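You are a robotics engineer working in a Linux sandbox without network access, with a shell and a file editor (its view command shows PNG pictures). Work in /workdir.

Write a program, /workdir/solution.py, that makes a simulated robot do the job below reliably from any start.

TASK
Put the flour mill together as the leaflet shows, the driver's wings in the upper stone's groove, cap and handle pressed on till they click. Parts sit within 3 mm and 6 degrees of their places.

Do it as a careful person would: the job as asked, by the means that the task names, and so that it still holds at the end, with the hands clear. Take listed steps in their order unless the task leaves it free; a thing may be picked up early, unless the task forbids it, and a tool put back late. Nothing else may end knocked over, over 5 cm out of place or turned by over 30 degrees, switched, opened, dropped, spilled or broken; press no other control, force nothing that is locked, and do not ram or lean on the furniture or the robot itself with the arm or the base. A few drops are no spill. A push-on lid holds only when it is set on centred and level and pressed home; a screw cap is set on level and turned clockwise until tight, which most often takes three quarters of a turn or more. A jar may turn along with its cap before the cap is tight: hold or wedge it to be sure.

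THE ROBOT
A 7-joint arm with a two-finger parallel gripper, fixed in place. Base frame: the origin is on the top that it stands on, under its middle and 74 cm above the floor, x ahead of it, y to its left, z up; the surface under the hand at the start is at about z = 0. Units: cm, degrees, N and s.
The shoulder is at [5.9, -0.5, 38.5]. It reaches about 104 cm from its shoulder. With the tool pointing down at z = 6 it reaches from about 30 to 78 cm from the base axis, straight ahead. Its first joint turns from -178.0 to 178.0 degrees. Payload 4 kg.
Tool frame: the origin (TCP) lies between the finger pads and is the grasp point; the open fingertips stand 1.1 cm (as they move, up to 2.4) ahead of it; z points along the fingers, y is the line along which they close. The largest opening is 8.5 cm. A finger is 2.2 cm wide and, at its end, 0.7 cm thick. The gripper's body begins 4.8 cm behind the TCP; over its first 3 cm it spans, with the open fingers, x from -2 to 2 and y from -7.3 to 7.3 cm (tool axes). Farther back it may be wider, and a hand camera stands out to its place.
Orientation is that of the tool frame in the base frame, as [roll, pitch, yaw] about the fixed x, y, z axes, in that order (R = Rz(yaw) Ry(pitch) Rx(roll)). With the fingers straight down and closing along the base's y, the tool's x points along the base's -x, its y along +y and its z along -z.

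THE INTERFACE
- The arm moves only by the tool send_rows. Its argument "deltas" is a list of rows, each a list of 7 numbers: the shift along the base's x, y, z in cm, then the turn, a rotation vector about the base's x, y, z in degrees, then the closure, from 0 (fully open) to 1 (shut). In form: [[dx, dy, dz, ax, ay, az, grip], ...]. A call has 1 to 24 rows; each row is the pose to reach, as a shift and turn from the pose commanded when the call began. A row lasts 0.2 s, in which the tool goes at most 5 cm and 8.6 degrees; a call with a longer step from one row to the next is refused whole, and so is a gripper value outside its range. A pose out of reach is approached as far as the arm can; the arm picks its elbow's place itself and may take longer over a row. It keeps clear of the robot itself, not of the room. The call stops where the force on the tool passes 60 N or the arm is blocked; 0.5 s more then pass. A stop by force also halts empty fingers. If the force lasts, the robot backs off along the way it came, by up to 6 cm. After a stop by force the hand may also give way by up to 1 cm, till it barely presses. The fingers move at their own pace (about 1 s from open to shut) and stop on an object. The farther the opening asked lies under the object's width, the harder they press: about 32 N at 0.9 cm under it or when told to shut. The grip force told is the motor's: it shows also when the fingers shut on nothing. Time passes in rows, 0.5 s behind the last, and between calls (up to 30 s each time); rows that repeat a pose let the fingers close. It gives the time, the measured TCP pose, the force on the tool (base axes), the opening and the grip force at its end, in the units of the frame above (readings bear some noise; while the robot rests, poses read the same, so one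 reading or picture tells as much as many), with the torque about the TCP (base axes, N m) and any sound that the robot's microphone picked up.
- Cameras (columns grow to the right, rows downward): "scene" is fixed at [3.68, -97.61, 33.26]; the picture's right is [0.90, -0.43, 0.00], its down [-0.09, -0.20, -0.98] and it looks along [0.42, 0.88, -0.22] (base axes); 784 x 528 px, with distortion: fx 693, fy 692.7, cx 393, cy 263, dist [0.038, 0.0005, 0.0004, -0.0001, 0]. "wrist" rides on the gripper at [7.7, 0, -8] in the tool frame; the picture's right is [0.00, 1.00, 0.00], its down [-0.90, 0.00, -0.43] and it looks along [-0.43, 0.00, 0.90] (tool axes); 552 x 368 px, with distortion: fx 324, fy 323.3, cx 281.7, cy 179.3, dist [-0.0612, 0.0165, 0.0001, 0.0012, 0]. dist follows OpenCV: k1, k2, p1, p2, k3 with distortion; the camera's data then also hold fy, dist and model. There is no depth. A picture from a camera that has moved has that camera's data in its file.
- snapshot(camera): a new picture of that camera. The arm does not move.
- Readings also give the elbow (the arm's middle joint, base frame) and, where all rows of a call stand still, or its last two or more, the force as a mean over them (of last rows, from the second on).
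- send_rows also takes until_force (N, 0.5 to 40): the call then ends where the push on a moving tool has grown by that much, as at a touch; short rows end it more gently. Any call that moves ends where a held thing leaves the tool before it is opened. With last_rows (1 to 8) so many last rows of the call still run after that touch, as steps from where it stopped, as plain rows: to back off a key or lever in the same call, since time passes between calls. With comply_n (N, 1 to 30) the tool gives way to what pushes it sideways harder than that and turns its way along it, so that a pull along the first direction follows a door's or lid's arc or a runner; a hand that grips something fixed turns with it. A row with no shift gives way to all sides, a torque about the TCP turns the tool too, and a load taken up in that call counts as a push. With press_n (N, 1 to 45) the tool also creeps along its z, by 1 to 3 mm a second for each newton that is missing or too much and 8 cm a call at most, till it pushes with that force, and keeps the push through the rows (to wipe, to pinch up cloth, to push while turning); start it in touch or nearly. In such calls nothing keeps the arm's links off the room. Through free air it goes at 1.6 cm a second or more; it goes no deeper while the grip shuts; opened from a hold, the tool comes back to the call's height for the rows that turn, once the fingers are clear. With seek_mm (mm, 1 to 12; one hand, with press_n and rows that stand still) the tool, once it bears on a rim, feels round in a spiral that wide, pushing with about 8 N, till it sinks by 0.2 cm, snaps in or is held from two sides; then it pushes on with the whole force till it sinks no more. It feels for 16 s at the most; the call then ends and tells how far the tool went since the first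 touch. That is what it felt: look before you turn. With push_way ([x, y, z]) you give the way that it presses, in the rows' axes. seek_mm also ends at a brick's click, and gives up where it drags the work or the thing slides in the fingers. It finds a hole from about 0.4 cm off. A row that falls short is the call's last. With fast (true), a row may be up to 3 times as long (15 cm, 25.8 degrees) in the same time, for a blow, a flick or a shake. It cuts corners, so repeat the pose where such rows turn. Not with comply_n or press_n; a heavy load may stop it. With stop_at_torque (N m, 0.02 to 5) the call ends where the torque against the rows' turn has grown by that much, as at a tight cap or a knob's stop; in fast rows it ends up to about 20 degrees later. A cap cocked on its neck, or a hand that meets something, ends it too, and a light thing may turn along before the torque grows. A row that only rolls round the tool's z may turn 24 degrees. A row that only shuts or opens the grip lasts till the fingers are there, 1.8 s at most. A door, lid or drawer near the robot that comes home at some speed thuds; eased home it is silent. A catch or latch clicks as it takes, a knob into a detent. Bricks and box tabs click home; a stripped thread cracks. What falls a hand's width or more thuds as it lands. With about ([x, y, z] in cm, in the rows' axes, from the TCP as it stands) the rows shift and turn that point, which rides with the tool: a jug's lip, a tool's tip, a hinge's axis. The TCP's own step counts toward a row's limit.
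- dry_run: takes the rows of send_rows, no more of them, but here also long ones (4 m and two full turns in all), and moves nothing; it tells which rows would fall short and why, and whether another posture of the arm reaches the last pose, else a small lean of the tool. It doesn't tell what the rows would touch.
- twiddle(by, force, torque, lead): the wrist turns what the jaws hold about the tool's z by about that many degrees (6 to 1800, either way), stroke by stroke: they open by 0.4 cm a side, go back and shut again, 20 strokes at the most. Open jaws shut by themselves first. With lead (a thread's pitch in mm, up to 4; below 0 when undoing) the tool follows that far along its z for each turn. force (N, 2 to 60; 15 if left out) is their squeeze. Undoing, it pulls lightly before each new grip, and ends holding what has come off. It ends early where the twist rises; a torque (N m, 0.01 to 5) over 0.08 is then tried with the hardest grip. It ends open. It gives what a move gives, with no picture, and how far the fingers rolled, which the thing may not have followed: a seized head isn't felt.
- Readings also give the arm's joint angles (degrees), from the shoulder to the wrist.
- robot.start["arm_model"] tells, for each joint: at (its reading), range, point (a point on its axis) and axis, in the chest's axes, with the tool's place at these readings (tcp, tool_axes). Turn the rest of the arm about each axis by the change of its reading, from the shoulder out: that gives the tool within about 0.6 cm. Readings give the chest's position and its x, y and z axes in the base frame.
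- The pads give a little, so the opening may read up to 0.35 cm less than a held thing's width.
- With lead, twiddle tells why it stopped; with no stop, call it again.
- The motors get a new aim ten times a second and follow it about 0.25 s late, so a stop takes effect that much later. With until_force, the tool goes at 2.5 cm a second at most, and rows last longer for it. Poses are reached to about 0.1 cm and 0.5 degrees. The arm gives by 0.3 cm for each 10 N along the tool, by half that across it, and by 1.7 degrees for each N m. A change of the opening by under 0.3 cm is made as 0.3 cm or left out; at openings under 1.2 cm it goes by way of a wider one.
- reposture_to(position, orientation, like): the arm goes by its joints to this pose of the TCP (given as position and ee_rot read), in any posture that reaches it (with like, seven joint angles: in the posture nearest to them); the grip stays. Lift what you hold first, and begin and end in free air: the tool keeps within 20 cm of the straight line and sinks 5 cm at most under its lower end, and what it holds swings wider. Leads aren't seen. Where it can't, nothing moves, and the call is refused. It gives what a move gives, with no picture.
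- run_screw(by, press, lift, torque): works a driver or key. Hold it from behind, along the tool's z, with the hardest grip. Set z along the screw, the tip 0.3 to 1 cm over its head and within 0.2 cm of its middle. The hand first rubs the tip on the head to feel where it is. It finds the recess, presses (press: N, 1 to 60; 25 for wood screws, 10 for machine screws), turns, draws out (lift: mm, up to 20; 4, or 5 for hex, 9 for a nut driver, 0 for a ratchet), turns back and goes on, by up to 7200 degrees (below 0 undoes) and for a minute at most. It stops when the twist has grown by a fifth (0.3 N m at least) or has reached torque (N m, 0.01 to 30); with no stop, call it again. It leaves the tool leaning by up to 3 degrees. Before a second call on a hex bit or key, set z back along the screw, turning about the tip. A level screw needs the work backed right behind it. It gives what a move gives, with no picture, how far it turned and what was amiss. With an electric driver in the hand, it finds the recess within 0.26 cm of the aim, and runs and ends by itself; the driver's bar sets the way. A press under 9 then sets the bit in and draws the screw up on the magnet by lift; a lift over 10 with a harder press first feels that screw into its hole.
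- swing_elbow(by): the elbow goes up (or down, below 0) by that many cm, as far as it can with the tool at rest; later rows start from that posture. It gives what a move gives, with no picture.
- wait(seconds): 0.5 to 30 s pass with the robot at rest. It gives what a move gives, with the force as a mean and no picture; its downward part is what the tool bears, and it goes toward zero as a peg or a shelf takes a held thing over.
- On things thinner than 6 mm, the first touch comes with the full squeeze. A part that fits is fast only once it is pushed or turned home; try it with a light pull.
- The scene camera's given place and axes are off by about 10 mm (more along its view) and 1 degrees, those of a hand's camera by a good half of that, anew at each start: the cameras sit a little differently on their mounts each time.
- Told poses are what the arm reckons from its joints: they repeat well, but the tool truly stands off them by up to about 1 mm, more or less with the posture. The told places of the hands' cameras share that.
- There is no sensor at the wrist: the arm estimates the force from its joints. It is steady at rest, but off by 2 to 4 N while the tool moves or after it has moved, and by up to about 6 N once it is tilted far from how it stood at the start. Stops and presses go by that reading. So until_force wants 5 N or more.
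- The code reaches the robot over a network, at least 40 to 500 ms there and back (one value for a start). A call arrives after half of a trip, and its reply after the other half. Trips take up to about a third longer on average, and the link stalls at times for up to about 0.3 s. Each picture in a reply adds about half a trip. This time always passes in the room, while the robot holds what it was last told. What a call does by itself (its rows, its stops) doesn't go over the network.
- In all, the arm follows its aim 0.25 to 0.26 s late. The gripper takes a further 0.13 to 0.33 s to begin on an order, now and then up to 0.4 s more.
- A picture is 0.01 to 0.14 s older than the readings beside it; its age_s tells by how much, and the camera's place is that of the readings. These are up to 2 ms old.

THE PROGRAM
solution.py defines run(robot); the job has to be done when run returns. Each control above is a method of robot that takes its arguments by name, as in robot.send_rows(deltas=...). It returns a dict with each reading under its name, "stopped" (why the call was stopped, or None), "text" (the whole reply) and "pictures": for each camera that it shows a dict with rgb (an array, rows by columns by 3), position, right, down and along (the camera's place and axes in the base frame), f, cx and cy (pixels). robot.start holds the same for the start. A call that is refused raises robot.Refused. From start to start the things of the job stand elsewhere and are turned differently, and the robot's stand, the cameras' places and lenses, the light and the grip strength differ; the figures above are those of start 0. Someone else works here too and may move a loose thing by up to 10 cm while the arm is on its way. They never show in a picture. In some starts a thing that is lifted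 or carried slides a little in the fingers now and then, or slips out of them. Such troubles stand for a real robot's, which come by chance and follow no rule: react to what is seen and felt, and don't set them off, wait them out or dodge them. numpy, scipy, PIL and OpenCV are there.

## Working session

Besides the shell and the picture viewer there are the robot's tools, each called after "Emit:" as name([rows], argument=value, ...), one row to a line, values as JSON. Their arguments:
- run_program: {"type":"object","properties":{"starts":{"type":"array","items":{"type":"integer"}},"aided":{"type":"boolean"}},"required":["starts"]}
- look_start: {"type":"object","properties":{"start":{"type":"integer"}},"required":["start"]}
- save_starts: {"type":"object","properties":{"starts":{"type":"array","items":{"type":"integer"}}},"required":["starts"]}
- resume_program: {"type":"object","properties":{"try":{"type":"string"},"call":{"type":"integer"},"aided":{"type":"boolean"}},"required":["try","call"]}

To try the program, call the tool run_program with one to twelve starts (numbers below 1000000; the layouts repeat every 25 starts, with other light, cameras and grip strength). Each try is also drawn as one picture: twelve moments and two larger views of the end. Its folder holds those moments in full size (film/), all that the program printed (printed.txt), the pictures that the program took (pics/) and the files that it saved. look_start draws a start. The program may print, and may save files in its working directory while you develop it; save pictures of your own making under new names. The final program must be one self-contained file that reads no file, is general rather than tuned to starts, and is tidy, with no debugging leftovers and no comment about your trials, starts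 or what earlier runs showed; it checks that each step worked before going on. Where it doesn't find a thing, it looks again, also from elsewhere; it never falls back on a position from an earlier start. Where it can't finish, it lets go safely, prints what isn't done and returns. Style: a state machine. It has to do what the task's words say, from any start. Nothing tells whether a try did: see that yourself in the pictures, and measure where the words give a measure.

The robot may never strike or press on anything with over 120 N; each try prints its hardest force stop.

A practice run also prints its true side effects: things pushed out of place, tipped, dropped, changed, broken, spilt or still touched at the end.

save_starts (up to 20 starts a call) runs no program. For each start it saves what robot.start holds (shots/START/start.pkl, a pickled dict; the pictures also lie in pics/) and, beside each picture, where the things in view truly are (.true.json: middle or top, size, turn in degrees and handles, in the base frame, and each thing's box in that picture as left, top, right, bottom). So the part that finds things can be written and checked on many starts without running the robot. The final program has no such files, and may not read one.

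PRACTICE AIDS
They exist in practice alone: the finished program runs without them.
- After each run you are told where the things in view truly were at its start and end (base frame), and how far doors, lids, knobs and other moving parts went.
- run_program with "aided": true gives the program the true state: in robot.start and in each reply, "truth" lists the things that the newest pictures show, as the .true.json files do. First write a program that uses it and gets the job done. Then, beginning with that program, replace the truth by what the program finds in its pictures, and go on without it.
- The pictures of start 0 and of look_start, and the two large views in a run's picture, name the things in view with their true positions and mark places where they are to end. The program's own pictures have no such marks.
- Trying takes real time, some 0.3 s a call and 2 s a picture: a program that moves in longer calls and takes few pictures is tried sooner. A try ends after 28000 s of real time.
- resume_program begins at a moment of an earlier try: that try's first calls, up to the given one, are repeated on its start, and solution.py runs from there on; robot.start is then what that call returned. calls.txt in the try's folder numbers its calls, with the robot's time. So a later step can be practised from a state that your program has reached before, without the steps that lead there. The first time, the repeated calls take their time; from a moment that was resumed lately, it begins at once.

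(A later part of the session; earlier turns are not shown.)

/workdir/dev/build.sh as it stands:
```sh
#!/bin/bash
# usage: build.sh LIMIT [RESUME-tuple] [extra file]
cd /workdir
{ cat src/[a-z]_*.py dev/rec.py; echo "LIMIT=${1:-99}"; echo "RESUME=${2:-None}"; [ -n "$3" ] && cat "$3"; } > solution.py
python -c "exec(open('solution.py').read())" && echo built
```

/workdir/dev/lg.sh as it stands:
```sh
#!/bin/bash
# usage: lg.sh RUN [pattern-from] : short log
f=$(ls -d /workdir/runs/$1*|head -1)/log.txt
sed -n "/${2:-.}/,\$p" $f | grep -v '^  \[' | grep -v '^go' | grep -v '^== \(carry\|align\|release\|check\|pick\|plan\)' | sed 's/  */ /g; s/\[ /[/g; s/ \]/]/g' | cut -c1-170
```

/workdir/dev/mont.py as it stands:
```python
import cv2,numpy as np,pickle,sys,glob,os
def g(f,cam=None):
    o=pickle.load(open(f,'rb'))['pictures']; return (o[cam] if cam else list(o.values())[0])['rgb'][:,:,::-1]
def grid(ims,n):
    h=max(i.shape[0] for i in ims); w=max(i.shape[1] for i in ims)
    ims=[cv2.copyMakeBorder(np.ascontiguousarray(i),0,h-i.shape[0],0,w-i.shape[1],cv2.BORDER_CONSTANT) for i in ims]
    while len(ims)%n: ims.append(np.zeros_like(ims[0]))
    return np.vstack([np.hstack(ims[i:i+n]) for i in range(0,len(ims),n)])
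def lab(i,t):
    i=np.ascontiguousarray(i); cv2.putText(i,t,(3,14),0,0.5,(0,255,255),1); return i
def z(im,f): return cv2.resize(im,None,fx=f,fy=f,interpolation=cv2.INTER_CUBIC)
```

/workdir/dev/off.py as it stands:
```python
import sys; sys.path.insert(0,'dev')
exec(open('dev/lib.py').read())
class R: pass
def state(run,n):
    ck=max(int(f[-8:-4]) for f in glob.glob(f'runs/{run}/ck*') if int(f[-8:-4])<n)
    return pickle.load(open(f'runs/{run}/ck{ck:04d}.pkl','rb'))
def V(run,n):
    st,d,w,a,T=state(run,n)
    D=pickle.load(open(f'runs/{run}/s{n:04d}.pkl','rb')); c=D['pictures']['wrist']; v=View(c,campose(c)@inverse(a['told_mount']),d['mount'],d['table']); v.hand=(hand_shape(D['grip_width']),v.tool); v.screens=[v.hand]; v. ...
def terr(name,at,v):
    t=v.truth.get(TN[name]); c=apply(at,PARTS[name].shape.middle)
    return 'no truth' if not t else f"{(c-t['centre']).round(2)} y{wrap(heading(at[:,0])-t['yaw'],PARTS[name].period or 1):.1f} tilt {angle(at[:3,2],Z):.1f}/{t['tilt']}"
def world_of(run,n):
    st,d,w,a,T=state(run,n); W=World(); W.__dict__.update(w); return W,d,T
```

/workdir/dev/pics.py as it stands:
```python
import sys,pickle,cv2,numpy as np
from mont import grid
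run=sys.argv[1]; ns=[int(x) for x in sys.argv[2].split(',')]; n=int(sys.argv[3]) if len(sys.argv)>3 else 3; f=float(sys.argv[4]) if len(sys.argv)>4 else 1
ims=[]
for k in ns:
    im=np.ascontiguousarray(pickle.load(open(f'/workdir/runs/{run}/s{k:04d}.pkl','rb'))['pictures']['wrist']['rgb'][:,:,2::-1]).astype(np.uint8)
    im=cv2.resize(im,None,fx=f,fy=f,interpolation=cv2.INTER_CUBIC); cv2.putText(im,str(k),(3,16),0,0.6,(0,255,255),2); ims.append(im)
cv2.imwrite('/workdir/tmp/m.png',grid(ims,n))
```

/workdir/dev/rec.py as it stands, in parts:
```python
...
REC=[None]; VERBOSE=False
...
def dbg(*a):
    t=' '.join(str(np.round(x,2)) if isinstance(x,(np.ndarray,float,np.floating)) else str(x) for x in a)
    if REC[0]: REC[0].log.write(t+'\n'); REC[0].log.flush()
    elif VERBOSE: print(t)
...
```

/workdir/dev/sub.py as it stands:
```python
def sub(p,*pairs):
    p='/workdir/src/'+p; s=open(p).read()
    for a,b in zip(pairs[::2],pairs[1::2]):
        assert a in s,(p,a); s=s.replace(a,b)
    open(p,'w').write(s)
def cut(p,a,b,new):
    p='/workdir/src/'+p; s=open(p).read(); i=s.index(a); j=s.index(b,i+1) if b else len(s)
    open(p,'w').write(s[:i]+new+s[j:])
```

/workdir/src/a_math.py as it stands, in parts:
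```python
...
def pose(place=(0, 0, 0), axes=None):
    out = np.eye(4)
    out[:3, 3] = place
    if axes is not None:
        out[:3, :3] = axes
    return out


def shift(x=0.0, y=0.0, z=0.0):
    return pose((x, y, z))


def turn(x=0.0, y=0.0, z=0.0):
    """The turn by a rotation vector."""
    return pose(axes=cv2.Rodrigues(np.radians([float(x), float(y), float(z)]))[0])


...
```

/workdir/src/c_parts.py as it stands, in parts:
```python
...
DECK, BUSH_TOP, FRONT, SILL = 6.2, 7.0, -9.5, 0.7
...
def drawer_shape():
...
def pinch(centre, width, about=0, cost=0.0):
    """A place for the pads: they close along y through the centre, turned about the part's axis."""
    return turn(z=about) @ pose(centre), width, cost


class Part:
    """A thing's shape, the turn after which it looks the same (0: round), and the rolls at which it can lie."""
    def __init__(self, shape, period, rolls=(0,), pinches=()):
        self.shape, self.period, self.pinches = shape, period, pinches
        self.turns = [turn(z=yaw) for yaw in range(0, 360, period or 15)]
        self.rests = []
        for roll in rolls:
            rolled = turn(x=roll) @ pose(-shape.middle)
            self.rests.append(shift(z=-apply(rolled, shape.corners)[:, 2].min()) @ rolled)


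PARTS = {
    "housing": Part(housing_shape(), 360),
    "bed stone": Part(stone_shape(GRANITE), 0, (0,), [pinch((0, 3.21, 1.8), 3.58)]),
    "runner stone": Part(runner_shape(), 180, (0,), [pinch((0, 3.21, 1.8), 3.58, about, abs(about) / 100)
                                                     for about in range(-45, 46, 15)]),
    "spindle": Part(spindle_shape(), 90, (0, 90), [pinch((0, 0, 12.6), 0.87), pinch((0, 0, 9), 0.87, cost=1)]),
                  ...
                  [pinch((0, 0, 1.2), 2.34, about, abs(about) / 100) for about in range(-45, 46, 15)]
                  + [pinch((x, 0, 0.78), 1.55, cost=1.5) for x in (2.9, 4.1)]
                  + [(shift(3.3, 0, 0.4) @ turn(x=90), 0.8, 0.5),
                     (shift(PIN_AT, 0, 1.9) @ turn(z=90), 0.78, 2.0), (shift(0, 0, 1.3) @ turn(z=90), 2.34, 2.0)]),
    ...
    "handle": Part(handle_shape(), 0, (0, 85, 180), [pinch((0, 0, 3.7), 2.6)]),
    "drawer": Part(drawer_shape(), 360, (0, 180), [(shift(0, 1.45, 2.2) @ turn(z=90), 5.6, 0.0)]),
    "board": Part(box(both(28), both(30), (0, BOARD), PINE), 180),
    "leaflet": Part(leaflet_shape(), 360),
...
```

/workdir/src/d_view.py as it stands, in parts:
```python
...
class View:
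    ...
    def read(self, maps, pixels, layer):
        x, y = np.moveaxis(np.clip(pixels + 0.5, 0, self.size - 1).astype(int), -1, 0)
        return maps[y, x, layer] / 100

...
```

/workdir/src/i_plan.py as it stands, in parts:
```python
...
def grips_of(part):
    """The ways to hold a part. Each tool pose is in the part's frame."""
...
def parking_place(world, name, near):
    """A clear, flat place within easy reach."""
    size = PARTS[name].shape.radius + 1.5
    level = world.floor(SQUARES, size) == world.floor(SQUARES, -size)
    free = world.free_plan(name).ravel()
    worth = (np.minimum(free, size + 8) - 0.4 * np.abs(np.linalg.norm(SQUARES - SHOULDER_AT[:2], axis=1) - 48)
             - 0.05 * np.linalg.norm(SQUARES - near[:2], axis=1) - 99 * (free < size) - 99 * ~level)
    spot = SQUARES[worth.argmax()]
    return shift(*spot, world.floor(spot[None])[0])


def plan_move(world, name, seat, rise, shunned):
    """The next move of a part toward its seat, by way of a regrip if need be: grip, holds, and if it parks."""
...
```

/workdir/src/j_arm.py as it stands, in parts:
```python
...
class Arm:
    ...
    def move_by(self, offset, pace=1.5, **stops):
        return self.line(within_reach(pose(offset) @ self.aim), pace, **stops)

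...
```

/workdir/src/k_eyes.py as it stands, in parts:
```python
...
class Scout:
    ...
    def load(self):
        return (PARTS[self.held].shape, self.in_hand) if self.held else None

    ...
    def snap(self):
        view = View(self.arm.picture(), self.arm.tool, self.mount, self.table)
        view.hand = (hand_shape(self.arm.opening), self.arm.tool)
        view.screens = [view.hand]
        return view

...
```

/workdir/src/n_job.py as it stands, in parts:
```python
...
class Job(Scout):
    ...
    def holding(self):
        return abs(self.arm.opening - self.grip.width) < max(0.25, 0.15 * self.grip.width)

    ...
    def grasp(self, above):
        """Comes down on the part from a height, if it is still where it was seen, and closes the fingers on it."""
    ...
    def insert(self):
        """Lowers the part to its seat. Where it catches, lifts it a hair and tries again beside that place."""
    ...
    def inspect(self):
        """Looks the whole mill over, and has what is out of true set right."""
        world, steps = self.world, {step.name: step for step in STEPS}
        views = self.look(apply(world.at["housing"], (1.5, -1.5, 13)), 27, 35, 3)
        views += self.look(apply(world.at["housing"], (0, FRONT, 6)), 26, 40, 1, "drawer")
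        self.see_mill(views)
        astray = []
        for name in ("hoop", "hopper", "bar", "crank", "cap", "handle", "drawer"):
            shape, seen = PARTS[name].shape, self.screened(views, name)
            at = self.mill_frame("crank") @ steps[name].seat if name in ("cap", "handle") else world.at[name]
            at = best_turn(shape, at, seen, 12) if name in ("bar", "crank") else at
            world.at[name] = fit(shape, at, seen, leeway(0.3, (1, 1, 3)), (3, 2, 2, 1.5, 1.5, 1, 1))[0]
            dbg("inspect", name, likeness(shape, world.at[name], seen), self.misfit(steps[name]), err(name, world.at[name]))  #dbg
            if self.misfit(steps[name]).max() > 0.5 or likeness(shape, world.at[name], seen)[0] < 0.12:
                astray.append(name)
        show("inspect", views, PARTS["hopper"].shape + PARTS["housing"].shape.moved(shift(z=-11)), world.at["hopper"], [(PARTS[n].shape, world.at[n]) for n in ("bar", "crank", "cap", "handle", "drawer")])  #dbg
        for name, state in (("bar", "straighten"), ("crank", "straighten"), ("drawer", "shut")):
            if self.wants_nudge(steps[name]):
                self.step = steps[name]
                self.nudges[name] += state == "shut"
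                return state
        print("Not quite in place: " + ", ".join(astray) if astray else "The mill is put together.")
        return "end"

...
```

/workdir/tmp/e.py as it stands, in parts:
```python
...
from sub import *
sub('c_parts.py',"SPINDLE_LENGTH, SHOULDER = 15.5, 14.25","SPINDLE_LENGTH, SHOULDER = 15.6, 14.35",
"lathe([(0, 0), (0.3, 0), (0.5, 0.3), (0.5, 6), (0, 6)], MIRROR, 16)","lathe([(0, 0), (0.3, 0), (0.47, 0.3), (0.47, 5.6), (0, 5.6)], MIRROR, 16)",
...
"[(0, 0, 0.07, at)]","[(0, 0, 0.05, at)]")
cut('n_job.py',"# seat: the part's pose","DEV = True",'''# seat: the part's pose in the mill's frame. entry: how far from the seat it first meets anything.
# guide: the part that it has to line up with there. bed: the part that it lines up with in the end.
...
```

View /workdir/tmp/m.png

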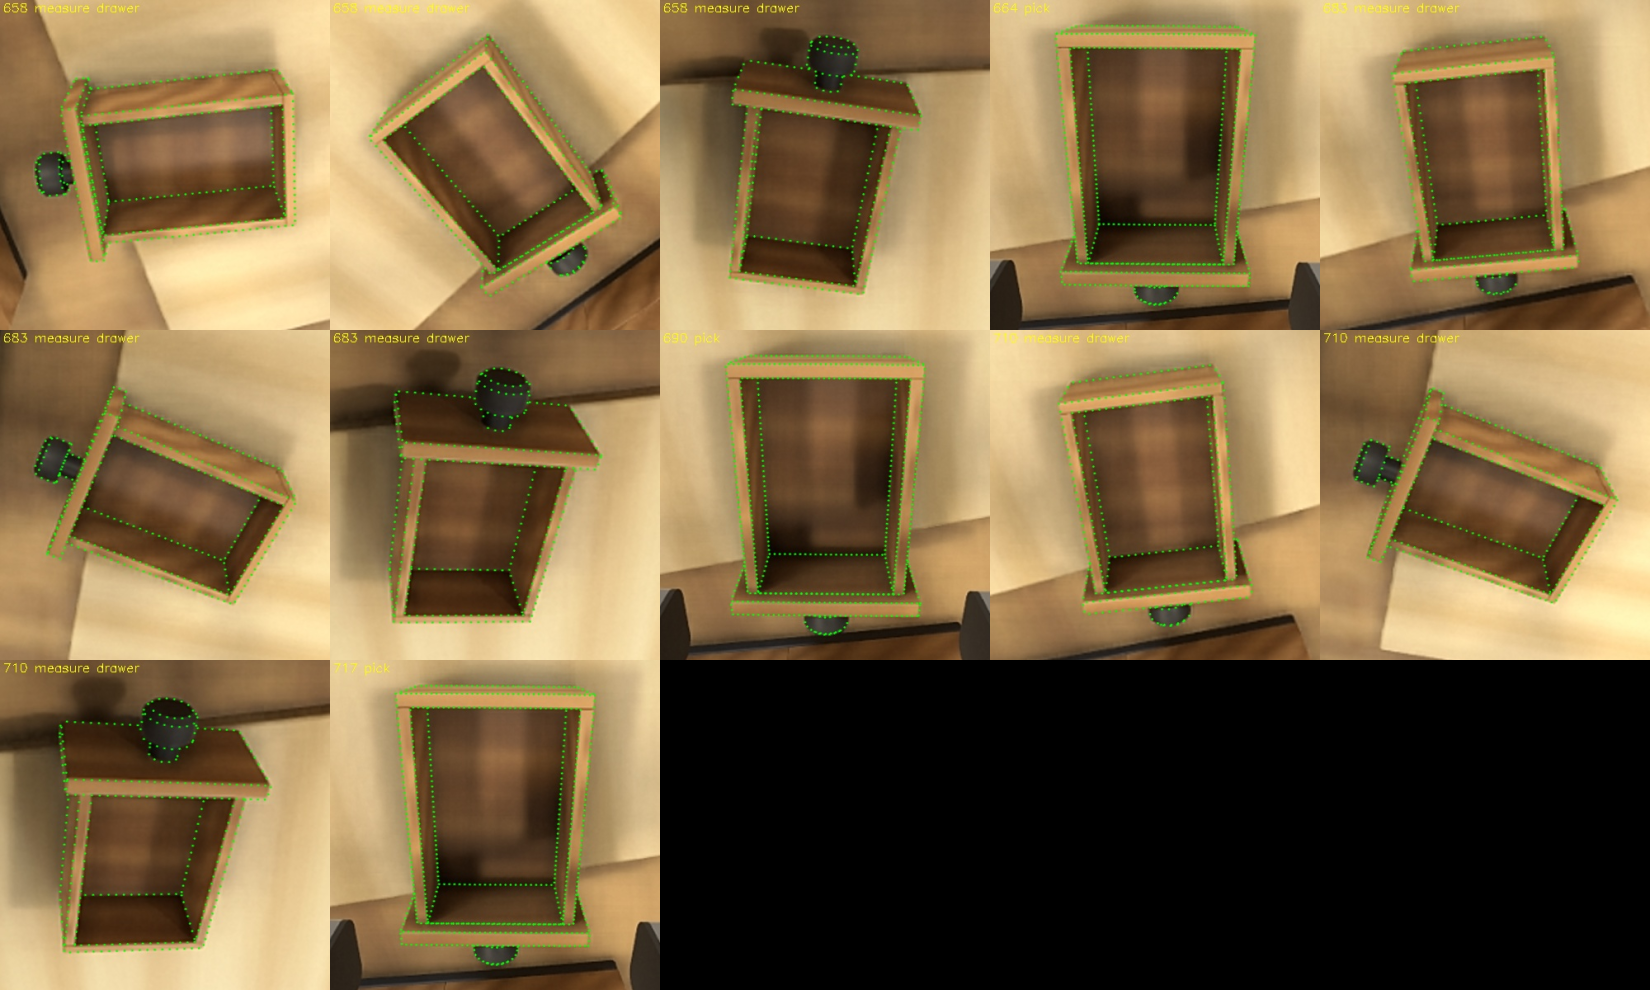

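```bash
cd /workdir && cat > dev/ex10.py <<'E'
def experiment(job,state):
    arm=job.arm; job.grasp(5.0)
    def rep(tag):
        v=job.snap(); t=REC[0].truth['flour drawer']; dbg(tag,arm.tool[:3,3],arm.opening,t['centre'],t['yaw'],t['tilt'],arm.force,REC[0].last['grasp_force'],REC[0].last['wrist_torque'])
    rep('gripped')
    for k in range(7):
        arm.move_by(Z*(0.6 if k<4 else 1.0),0.3); rep('lift')
        if not job.holding(): break
E
dev/build.sh 99 "('025_start7',658)" dev/ex10.py; python - <<'E'
import pickle
print(pickle.load(open('/workdir/runs/025_start7/ck0658.pkl','rb'))[0])
E
```

```text
built
pick
```

Emit:
resume_program(try="025_start7", call=658, aided=true)

```text
start 7: the program ran to its end; ended at 1575 s after 32 calls; force stops 0; side effects: mill drawer is still touched; picture: runs/026_start7/film.png
truly, at the start (base frame, cm): flour mill housing middle [53.3, 11.3, 3.5], turned 131.0 degrees; bed stone middle [76.9, 6.6, 2.1], turned 106.0 degrees; runner stone middle [88.1, -2.1, 2.0], turned 138.0 degrees; wooden hoop middle [71.5, -28.5, 3.3], turned 108.0 degrees; flour drawer middle [62.6, -3.1, 2.9], turned -146.0 degrees; spindle middle [23.0, 25.1, 8.8], turned 135.0 degrees; winged driver middle [42.8, 25.1, 2.2], turned 135.0 degrees; short spring middle [28.3, 34.5, 2.6], turned -44.0 degrees; hopper middle [32.4, 20.2, 3.3], turned -56.0 degrees; bearing bar middle [49.4, 32.7, 1.9], turned 138.0 degrees; mill crank middle [37.3, 34.4, 2.5], turned 48.0 degrees; crank handle middle [44.7, 46.0, 1.2], turned -12.0 degrees; spindle cap middle [39.0, 30.1, 2.0], turned 132.0 degrees; flour mill leaflet middle [34.0, -9.1, 13.3], turned 134.0 degrees; millstone board middle [72.5, -8.8, 0.5], turned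 135.0 degrees
truly, at the end (base frame, cm): flour mill housing middle [53.3, 11.3, 3.5], turned 131.0 degrees; wooden hoop middle [52.5, 10.4, 8.9], turned -20.0 degrees; flour drawer middle [62.7, -3.1, 8.3], turned -146.0 degrees; spindle middle [52.5, 10.4, 11.8], turned -50.0 degrees; short spring middle [52.6, 10.5, 13.8], turned -56.0 degrees; hopper middle [52.5, 10.4, 13.3], turned -75.0 degrees; bearing bar middle [52.7, 10.5, 15.8], turned 131.0 degrees; mill crank middle [50.1, 13.5, 18.1], turned 129.0 degrees; crank handle middle [47.5, 16.7, 19.8], turned 162.0 degrees; spindle cap middle [52.7, 10.4, 19.3], turned 18.0 degrees; millstone board middle [72.5, -8.8, 0.5], turned 135.0 degrees; flour mill leaflet middle [34.0, -9.1, 13.3], turned 134.0 degrees; hopper board middle [35.0, 28.6, 1.9], turned 135.0 degrees
```

```bash
cd /workdir && dev/lg.sh 026; python dev/pics.py 026_start7 $(ls runs/026_start7/s0*.pkl | sed 's/.*s0//;s/.pkl//' | sed -n '1p;2p;5p;9p' | paste -sd,) 2 1.2
```

```text
before pick [0.48] [0.02 0.01 0.02 0.01 0.05 -0.]
gripped 5.59 5.6 [0.01 -0.06 -0.05]
gripped [61.93 -2.11 3.65] 5.59 [62.7, -3.1, 2.9] -146.0 0 [0.9 1.5 1.5] 42.4 [-0.2, 0.16, 0.18]
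lift [61.94 -2.11 4.26] 5.59 [62.6, -3.1, 3.5] -146.0 0 [0.7 1.6 0.1] 43.3 [-0.2, 0.14, 0.04]
lift [61.96 -2.15 4.86] 5.59 [62.6, -3.2, 4.1] -146.0 0 [1. 1.5 0.8] 43.1 [-0.17, 0.3, 0.01]
lift [61.93 -2.11 5.44] 5.59 [62.6, -3.1, 4.7] -146.0 0 [1. 1.2 0.7] 42.9 [-0.13, 0.21, -0.07]
lift [61.93 -2.11 6.11] 5.59 [62.6, -3.1, 5.3] -146.0 0 [0.7 0.9 0.6] 42.7 [-0.15, 0.06, 0.1]
lift [61.98 -2.11 7.02] 5.59 [62.7, -3.1, 6.3] -146.0 0 [-0.3 1.7 -0.9] 42.8 [-0.17, 0.11, 0.09]
lift [61.95 -2.12 8.06] 5.59 [62.6, -3.2, 7.3] -146.0 0 [-0.1 1.3 -1.3] 42.5 [-0.15, 0.07, 0.08]
lift [61.95 -2.09 9.06] 5.59 [62.7, -3.1, 8.3] -146.0 0 [0.1 0.2 -0.8] 42.0 [0.05, -0.04, 0.03]
```

View /workdir/tmp/m.png

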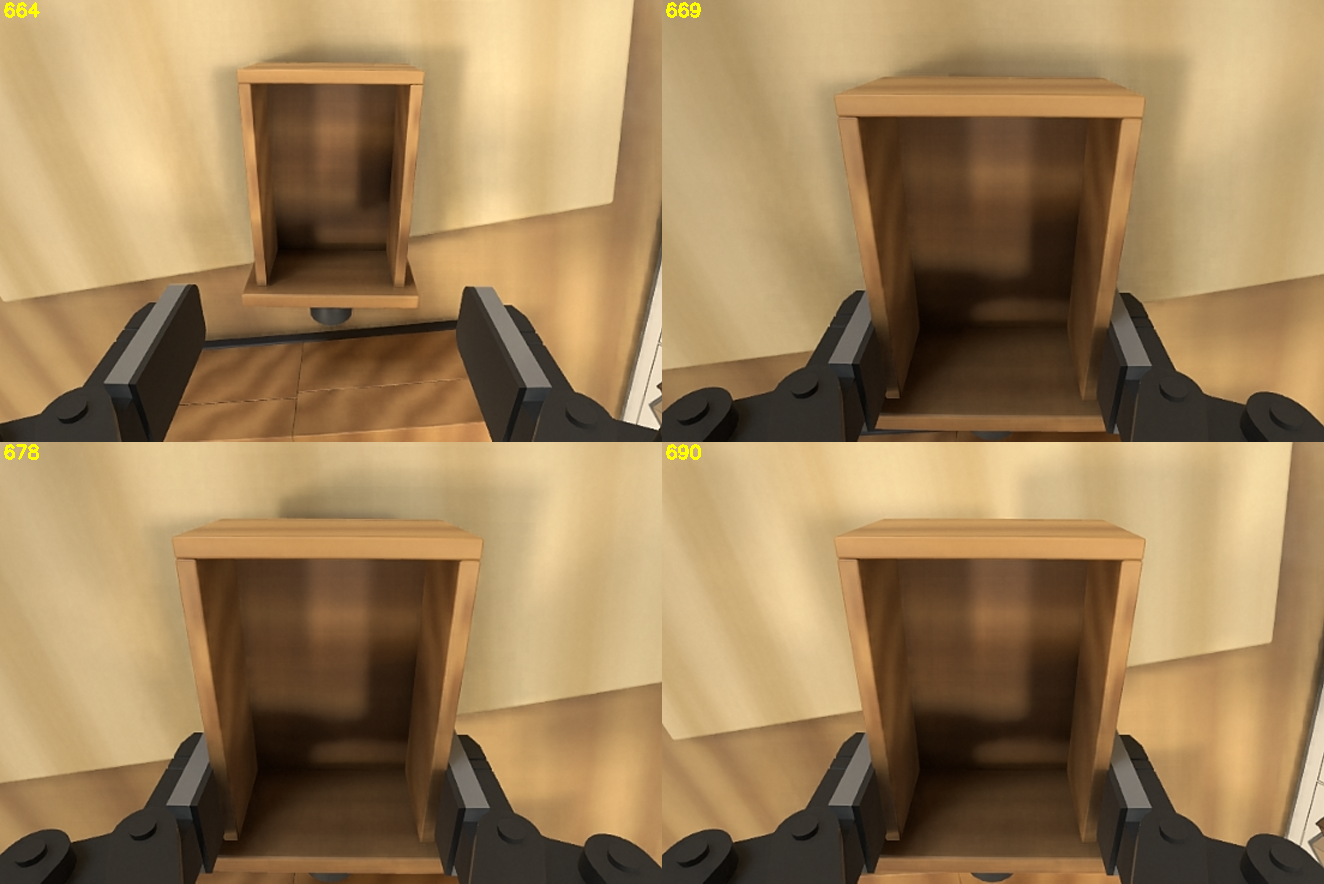

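```bash
cd /workdir && sed -i 's/             - 0.05 \* np.linalg.norm(SQUARES - near\[:2\], axis=1)/             - 0.15 * np.linalg.norm(SQUARES - near[:2], axis=1)/' src/i_plan.py && dev/build.sh 99 "('025_start7',658,'plan')" && (nohup sh -c 'sleep 45; top -b -n 2 -d 20 | grep -A8 "PID USER" | tail -9; free -m' > tmp/top.txt 2>&1 &)
```

```text
built
```

Emit:
resume_program(try="025_start7", call=658, aided=true)

```text
start 7: the program ran to its end; ended at 1933 s after 201 calls; force stops 0; side effects: none; picture: runs/027_start7/film.png
truly, at the start (base frame, cm): flour mill housing middle [53.3, 11.3, 3.5], turned 131.0 degrees; bed stone middle [76.9, 6.6, 2.1], turned 106.0 degrees; runner stone middle [88.1, -2.1, 2.0], turned 138.0 degrees; wooden hoop middle [71.5, -28.5, 3.3], turned 108.0 degrees; flour drawer middle [62.6, -3.1, 2.9], turned -146.0 degrees; spindle middle [23.0, 25.1, 8.8], turned 135.0 degrees; winged driver middle [42.8, 25.1, 2.2], turned 135.0 degrees; short spring middle [28.3, 34.5, 2.6], turned -44.0 degrees; hopper middle [32.4, 20.2, 3.3], turned -56.0 degrees; bearing bar middle [49.4, 32.7, 1.9], turned 138.0 degrees; mill crank middle [37.3, 34.4, 2.5], turned 48.0 degrees; crank handle middle [44.7, 46.0, 1.2], turned -12.0 degrees; spindle cap middle [39.0, 30.1, 2.0], turned 132.0 degrees; flour mill leaflet middle [34.0, -9.1, 13.3], turned 134.0 degrees; millstone board middle [72.5, -8.8, 0.5], turned 135.0 degrees
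truly, at the end (base frame, cm): flour mill housing middle [53.3, 11.3, 3.5], turned 131.0 degrees; wooden hoop middle [52.5, 10.4, 8.9], turned -20.0 degrees; flour drawer middle [57.4, 14.9, 2.7], turned 131.0 degrees; spindle middle [52.4, 10.5, 11.8], turned -50.0 degrees; short spring middle [52.4, 10.5, 13.8], turned -56.0 degrees; hopper middle [52.5, 10.4, 13.3], turned -75.0 degrees; bearing bar middle [52.4, 10.4, 15.8], turned 130.0 degrees; mill crank middle [49.8, 13.5, 18.1], turned 131.0 degrees; crank handle middle [47.0, 16.7, 19.8], turned 164.0 degrees; spindle cap middle [52.5, 10.5, 19.3], turned 18.0 degrees; millstone board middle [72.5, -8.8, 0.5], turned 135.0 degrees; hopper board middle [35.0, 28.6, 1.9], turned 135.0 degrees; flour mill leaflet middle [34.0, -9.1, 13.3], turned 134.0 degrees
The mill is put together.
```

```bash
cd /workdir; cat tmp/top.txt; dev/lg.sh 027 | head -90; grep "\[time" runs/027_start7/log.txt | sed -n '1p;$p'
```

```text
  PID USER      PR  NI    VIRT    RES    SHR S  %CPU  %MEM     TIME+ COMMAND
 5255 agent     20   0  493204 114888  53440 S  14.3   2.8   0:08.86 python3.13
 1565 root      20   0       0      0      0 I   0.4   0.0   0:50.02 kdamond.0
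 5252 agent     20   0   18568  14956   8792 S   0.3   0.4   0:00.20 python3.13
    1 root      10 -10   67028  14532   9992 S   0.3   0.4   0:55.26 process_a+
  444 root      20   0   40524  26036   5552 S   0.3   0.6   0:51.90 python3.13
   43 root      39  19       0      0      0 R   0.0   0.0   0:00.76 khugepaged
 5061 root      20   0       0      0      0 I   0.0   0.0   0:00.17 kworker/0+
 5072 root      20   0       0      0      0 I   0.0   0.0   0:00.08 kworker/1+
               total        used        free      shared  buff/cache   available
Mem:            3984         378        3559          13         271        3606
Swap:              0           0           0
plan 0.2 [0. 1.45 2.58] 0.0 [-2.1 55.93 3.69 -0. -0. -54.16] 7.6 0.0 [-8.67 61.7 3.58 0. 0. 98.67] 7.6 True
before pick [0.48] [0. -0.01 0.02 0.03 0.06 0.02]
gripped 5.59 5.6 [0.05 -0.07 0.02]
held 0.55 [-0.03 -0.08 0.07 -0.08 0.06 0.05] at [66.97 -8.04 6.2] yaw -0.2 tilt 0.3 ERR [-0.03 0.06 0.2] y-0.2 t0
held 0.63 [-0. -0. 0. -0.01 0. -0.01] at [67. -8. 4.18] yaw -0.2 tilt 0.3 ERR [-0. 0. 0.18] y-0.2 t0
== insert drawer
 descend False 0.2 [0. 0. 0. 0. 0. 0.] [0. 1.9 0.1] 1
== locate drawer
measure drawer 0.57 at [67.04 -7.98 2.98] yaw 0.2 tilt 0.0 ERR [0.04 0.02 0.08] y0.2 t0
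plan 3.2 [-0. 1.17 3.81] 0.18 [-8.91 61.79 4.95 9.87 1.58 -80.9] 7.6 1.17 [17.89 57.69 4.62 -3.96 9.32 22.81] 7.6 False
before pick [0.52] [0.02 0. -0. 0.11 0.02 0.08]
gripped 5.59 5.6 [0.01 -0.09 0.03]
held 0.49 [-0.06 -0.01 0.02 -0.26 0.11 -0.1] at [64.36 20.79 4.9] yaw 130.6 tilt 0.5 ERR [0.06 -0.01 0.2] y0.6 t1
held 0.57 [-0.01 -0. -0.01 -0.03 0. 0.01] at [64.4 20.75 2.84] yaw 130.6 tilt 0.5 ERR [0. 0.05 0.14] y0.6 t1
guide [0.] [-0.07 -0.02 0.01 0.01 -0. 0.13] at [53.27 11.2 3.63] yaw 130.8 tilt 0.1 ERR [-0.03 -0.1 0.13] y-0.2 t0
== insert drawer
 descend False 7.81 [0. 0. 0. 0. 0. 0.] [1.2 1.8 -0.2] 1
held 0.52 [-0. -0. -0. 0.01 0.05 0.01] at [63.42 19.91 2.86] yaw 130.8 tilt 0.4 ERR [0.02 0.01 0.16] y-0.2 t-1
 descend False 7.74 [-0.08 0.09 0.01 0. 0. 0.1] [0.6 0.4 -0.3] 1
 descend True 2.96 [0.09 -0.1 0.1 -0. -0. -0.2] [-0.4 1.4 -0.7] 1
== shut drawer
 touch -0.06 [0. 1.8 0.] 1
mill [0.51] at [53.29 11.22 3.64] yaw 130.8 tilt 0.1 ERR [-0.01 -0.08 0.14] y-0.2 t0
spindle [0.06 -0.05 3.93 0.22 -0.97 0.44] at [52.46 10.41 11.87] yaw 131.2 tilt 1.0 ERR [-0.04 0.01 0.07] y1.2 t-0
check 0.46 [0.1 0.12] at [57.47 14.89 2.77] yaw 130.7 tilt 0.2 ERR [0.07 -0.01 0.07] y-0.3 t0
== locate drawer
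== inspect drawer
mill [0.53] at [53.33 11.2 3.64] yaw 130.8 tilt 0.1 ERR [0.03 -0.1 0.14] y-0.2 t0
inspect hoop [0.42] [0.13 0.04] at [52.5 10.32 9.07] yaw -33.5 tilt 0.1 ERR [-0. -0.08 0.17] y0.0 t0
inspect hopper [0.59] [0.15 0.04] at [52.53 10.34 13.48] yaw -48.8 tilt 0.1 ERR [0.03 -0.06 0.18] y0.0 t0
inspect bar [0.54] [0.37 0.08] at [52.73 10.44 15.96] yaw 131.1 tilt 0.2 ERR [0.03 -0.06 0.16] y0.1 t0
inspect crank [0.39] [0.47 0.13] at [50.13 13.46 18.27] yaw 129.4 tilt 0.5 ERR [0.03 -0.04 0.17] y0.4 t0
inspect cap [0.69] [0.33 0.1] at [52.72 10.36 19.44] yaw 129.3 tilt 0.2 ERR [0.02 -0.04 0.14] y0.0 t-1
inspect handle [0.67] [0.43 0.16] at [47.45 16.72 19.98] yaw 129.5 tilt 0.1 ERR [-0.05 0.02 0.18] y0.0 t0
inspect drawer [0.4] [0.09 0.16] at [57.48 14.87 2.79] yaw 130.7 tilt 0.5 ERR [0.08 -0.03 0.09] y-0.3 t1
== straighten bar
plan 1.6 [2.7 0. 2.64] 0.57 [9.83 49.23 17.73 8.53 5.42 -58.76] 3.0
before pick [0.42] [0.02 -0.01 -0. 0. 0.01 0.01]
gripped 2.19 2.2 [0.04 -0.09 0.03]
held 0.4 [-0.05 0.06 0.03 0.01 -0.01 0.02] at [52.69 10.39 15.94] yaw -48.7 tilt 0.4 ERR [-0.01 -0.01 0.14] y0.3 t0
nudged [-0.29 0.02 -0. 0. -0. -0.55] [0.7 1.3 -0.3] None
== inspect bar
mill [0.54] at [53.34 11.21 3.64] yaw 130.8 tilt 0.1 ERR [0.04 -0.09 0.14] y-0.2 t0
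inspect hoop [0.4] [0.14 0.03] at [52.51 10.32 9.04] yaw -33.6 tilt 0.2 ERR [0.01 -0.08 0.14] y0.0 t0
inspect hopper [0.6] [0.15 0.04] at [52.54 10.35 13.47] yaw -48.8 tilt 0.1 ERR [0.04 -0.05 0.17] y0.0 t0
inspect bar [0.6] [0.09 0.07] at [52.43 10.43 15.95] yaw -49.7 tilt 0.2 ERR [0.03 0.03 0.15] y0.3 t0
inspect crank [0.42] [0.25 0.1] at [50.01 13.43 18.25] yaw 130.6 tilt 0.4 ERR [0.01 -0.07 0.15] y0.6 t0
inspect cap [0.71] [0.27 0.09] at [52.67 10.39 19.43] yaw 130.4 tilt 0.2 ERR [-0.03 -0.01 0.13] y0.0 t-1
inspect handle [0.56] [0.22 0.16] at [47.26 16.65 19.98] yaw 130.9 tilt 0.1 ERR [-0.04 -0.05 0.18] y0.0 t0
inspect drawer [0.44] [0.11 0.12] at [57.49 14.88 2.76] yaw 130.6 tilt 0.5 ERR [0.09 -0.02 0.06] y-0.4 t0
== straighten crank
plan 4.7 [4.1 0. 2.85] 0.39 [17.05 45.98 19.65 0.38 0. -66.5] 3.55
before pick [0.43] [0. -0.01 0. -0.01 -0.01 0.]
gripped 0.0 1.55 [-0.02 -0.07 0.24]
!! setback straighten the fingers did not close on it
== recover crank
== locate crank
== inspect crank
mill [0.54] at [53.34 11.2 3.64] yaw 130.8 tilt 0.1 ERR [0.04 -0.1 0.14] y-0.2 t0
inspect hoop [0.43] [0.15 0.03] at [52.51 10.31 9.05] yaw -33.2 tilt 0.1 ERR [0.01 -0.09 0.15] y0.0 t0
inspect hopper [0.59] [0.16 0.05] at [52.54 10.34 13.48] yaw -48.8 tilt 0.2 ERR [0.04 -0.06 0.18] y0.0 t0
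inspect bar [0.56] [0.06 0.09] at [52.44 10.4 15.96] yaw -49.5 tilt 0.2 ERR [0.04 0. 0.16] y0.5 t0
inspect crank [0.39] [0.32 0.17] at [50.03 13.47 18.29] yaw 129.9 tilt 0.7 ERR [0.03 -0.03 0.19] y-0.1 t1
inspect cap [0.71] [0.23 0.07] at [52.63 10.36 19.41] yaw 129.7 tilt 0.1 ERR [0.03 -0.04 0.11] y0.0 t-1
inspect handle [0.65] [0.27 0.14] at [47.31 16.68 19.97] yaw 130.3 tilt 0.1 ERR [0.01 -0.02 0.17] y0.0 t0
inspect drawer [0.41] [0.1 0.16] at [57.49 14.86 2.78] yaw 130.7 tilt 0.6 ERR [0.09 -0.04 0.08] y-0.3 t1
== straighten crank
plan 4.7 [4.1 0. 2.85] 0.32 [17.09 46.02 19.69 0.52 0.47 112.82] 3.55
before pick [0.43] [0.01 -0.03 -0. 0. 0. 0.01]
gripped 0.0 1.55 [0.01 0.02 0.19]
!! setback straighten the fingers did not close on it
== recover crank
== locate crank
== inspect crank
mill [0.53] at [53.33 11.21 3.63] yaw 130.8 tilt 0.1 ERR [0.03 -0.09 0.13] y-0.2 t0
inspect hoop [0.36] [0.14 0.05] at [52.49 10.31 9.01] yaw -32.6 tilt 0.1 ERR [-0.01 -0.09 0.11] y0.0 t0
inspect hopper [0.58] [0.16 0.03] at [52.54 10.34 13.45] yaw -48.4 tilt 0.2 ERR [0.04 -0.06 0.15] y0.0 t0
inspect bar [0.54] [0.12 0.14] at [52.47 10.41 15.97] yaw -49.7 tilt 0.5 ERR [0.07 0.01 0.17] y0.3 t1
inspect crank [0.32] [1.06 0.11] at [50.32 13.76 18.25] yaw 125.9 tilt 0.7 ERR [0.02 -0.04 0.15] y-0.1 t-0
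inspect cap [0.72] [0.35 0.06] at [52.74 10.5 19.39] yaw 125.8 tilt 0.2 ERR [0.04 -0.1 0.09] y0.0 t-2
inspect handle [0.67] [1.01 0.13] at [47.87 17.17 19.94] yaw 125.9 tilt 0.7 ERR [-0.03 -0.03 0.14] y0.0 t-0
inspect drawer [0.41] [0.11 0.12] at [57.46 14.88 2.74] yaw 130.6 tilt 0.6 ERR [0.06 -0.02 0.04] y-0.4 t1
== straighten crank
plan 4.7 [4.1 0. 2.85] 0.62 [17.34 46.4 19.65 0.31 0.61 108.58] 3.55
before pick [0.4] [0.02 -0.01 0. -0.01 -0.01 -0.13]
gripped 1.6 1.55 [0. 0.03 0.03]
held 0.3 [-0.04 -0.05 0.01 -0.48 -0.23 0.11] at [50.3 13.75 18.27] yaw 125.8 tilt 0.6 ERR [0. -0.05 0.17] y-0.2 t-0
nudged [-0.24 -0.07 -0. 0. -0. 4.97] [0. 2. 0.5] None
== inspect crank
mill [0.55] at [53.35 11.2 3.63] yaw 130.8 tilt 0.1 ERR [0.05 -0.1 0.13] y-0.2 t0
  [time] 18:47:56 cpu 0 sim 1536 
  [time] 18:54:50 cpu 48 sim 1913 send_rows 309 wait 33 snapshot 19
```

View /workdir/runs/027_start7/film.png

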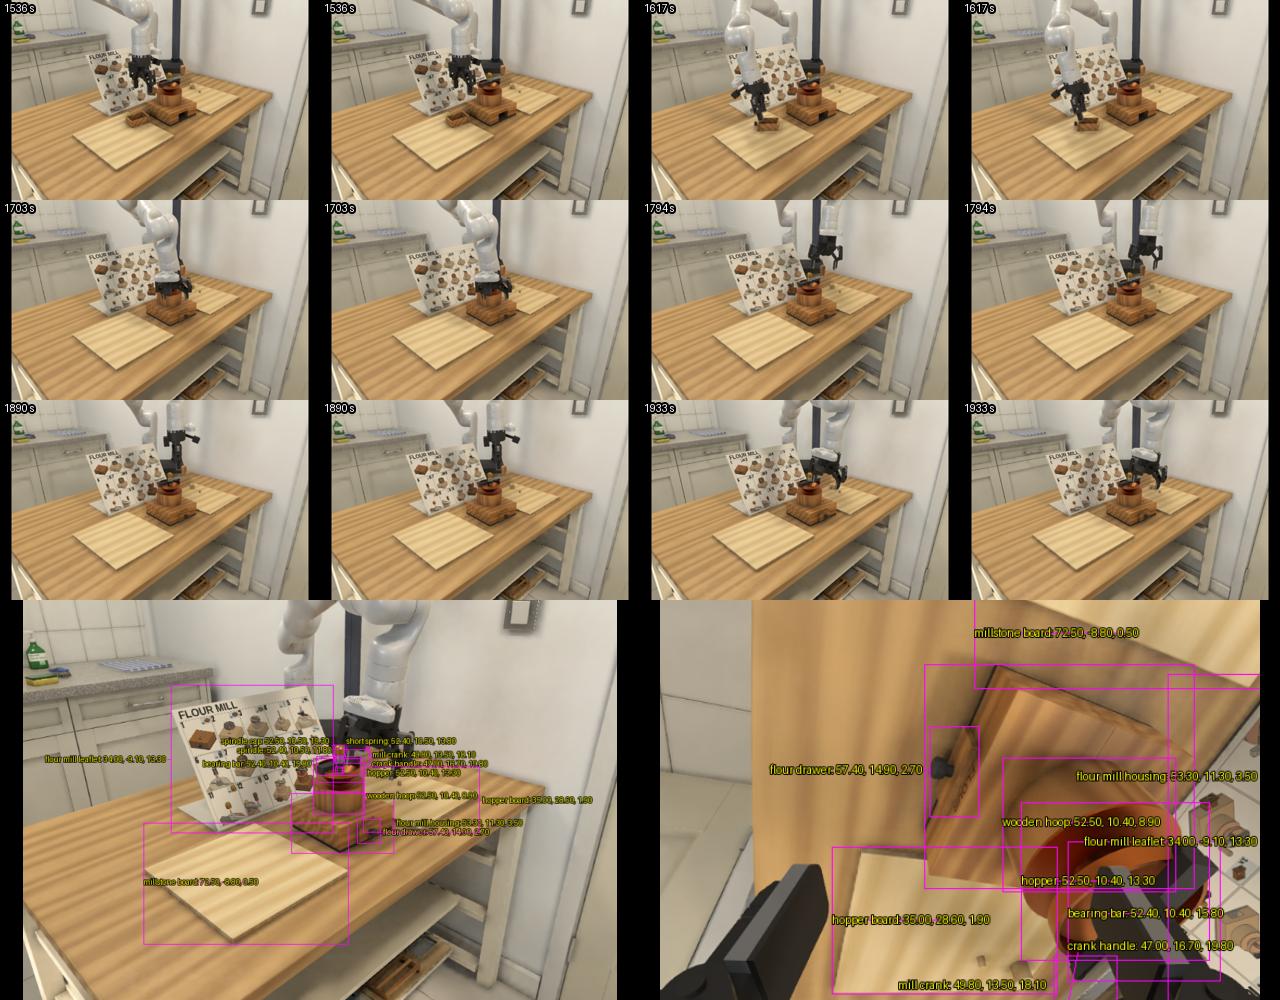

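```bash
cd /workdir
python - <<'E'
import sys; sys.path.insert(0,'dev')
from sub import *
sub('c_parts.py','''[pinch((x, 0, 0.78), 1.55, cost=1.5) for x in (2.9, 4.1)]
                  + [''','''[pinch((2.9, 0, 0.7), 1.55, cost=1.5), ''',
'''            rolled = turn(x=roll) @ pose(-shape.middle)
''','''            rolled = turn(*np.atleast_1d(roll)) @ pose(-shape.middle)
''',
'''    "drawer": Part(drawer_shape(), 360, (0, 180), [(shift(0, 1.45, 2.2) @ turn(z=90), 5.6, 0.0)]),
''','''    "drawer": Part(drawer_shape(), 360, (0, (0, 90), (0, -90), -90, 180),
                   [(shift(0, 1.45, 2.2) @ turn(z=90), 5.6, 0.0), (shift(0, 5.5, 1.6) @ turn(z=90), 5.6, 1.0),
                    (shift(0, 7.61, 2.9), 0.38, 2.0), (shift(2.61, 4, 2.9) @ turn(z=90), 0.38, 2.0),
                    (shift(-2.61, 4, 2.9) @ turn(z=90), 0.38, 2.0), (shift(0, 6.9, 1.58) @ turn(x=90), 3.17, 2.0),
                    (shift(0, -0.28, 1.84) @ turn(x=90), 3.68, 2.0)]),
''')
sub('n_job.py','''(("bar", "straighten"), ("crank", "straighten"), ("drawer", "shut"))''','''(("bar", "straighten"), ("cap", "straighten"), ("handle", "straighten"), ("drawer", "shut"))''')
E
dev/build.sh 99 && python - <<'E'
exec(open('/workdir/dev/off.py').read())
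W,d,T=world_of('025_start7',659)
t=time.time(); goal=pose(W.at['housing'][:3,:3]@-Y*2.9)@W.at['housing']@shift(0,FRONT,SILL)
m=plan_move(W,'drawer',goal,1.3,[]); print(time.time()-t,len(grips_of(PARTS['drawer'])),m[0].cost,m[0].width,m[0].centre,m[3])
E
```

```text
built
18.974066495895386 1390 0.2 5.6 [0.   1.45 2.2 ] True
```

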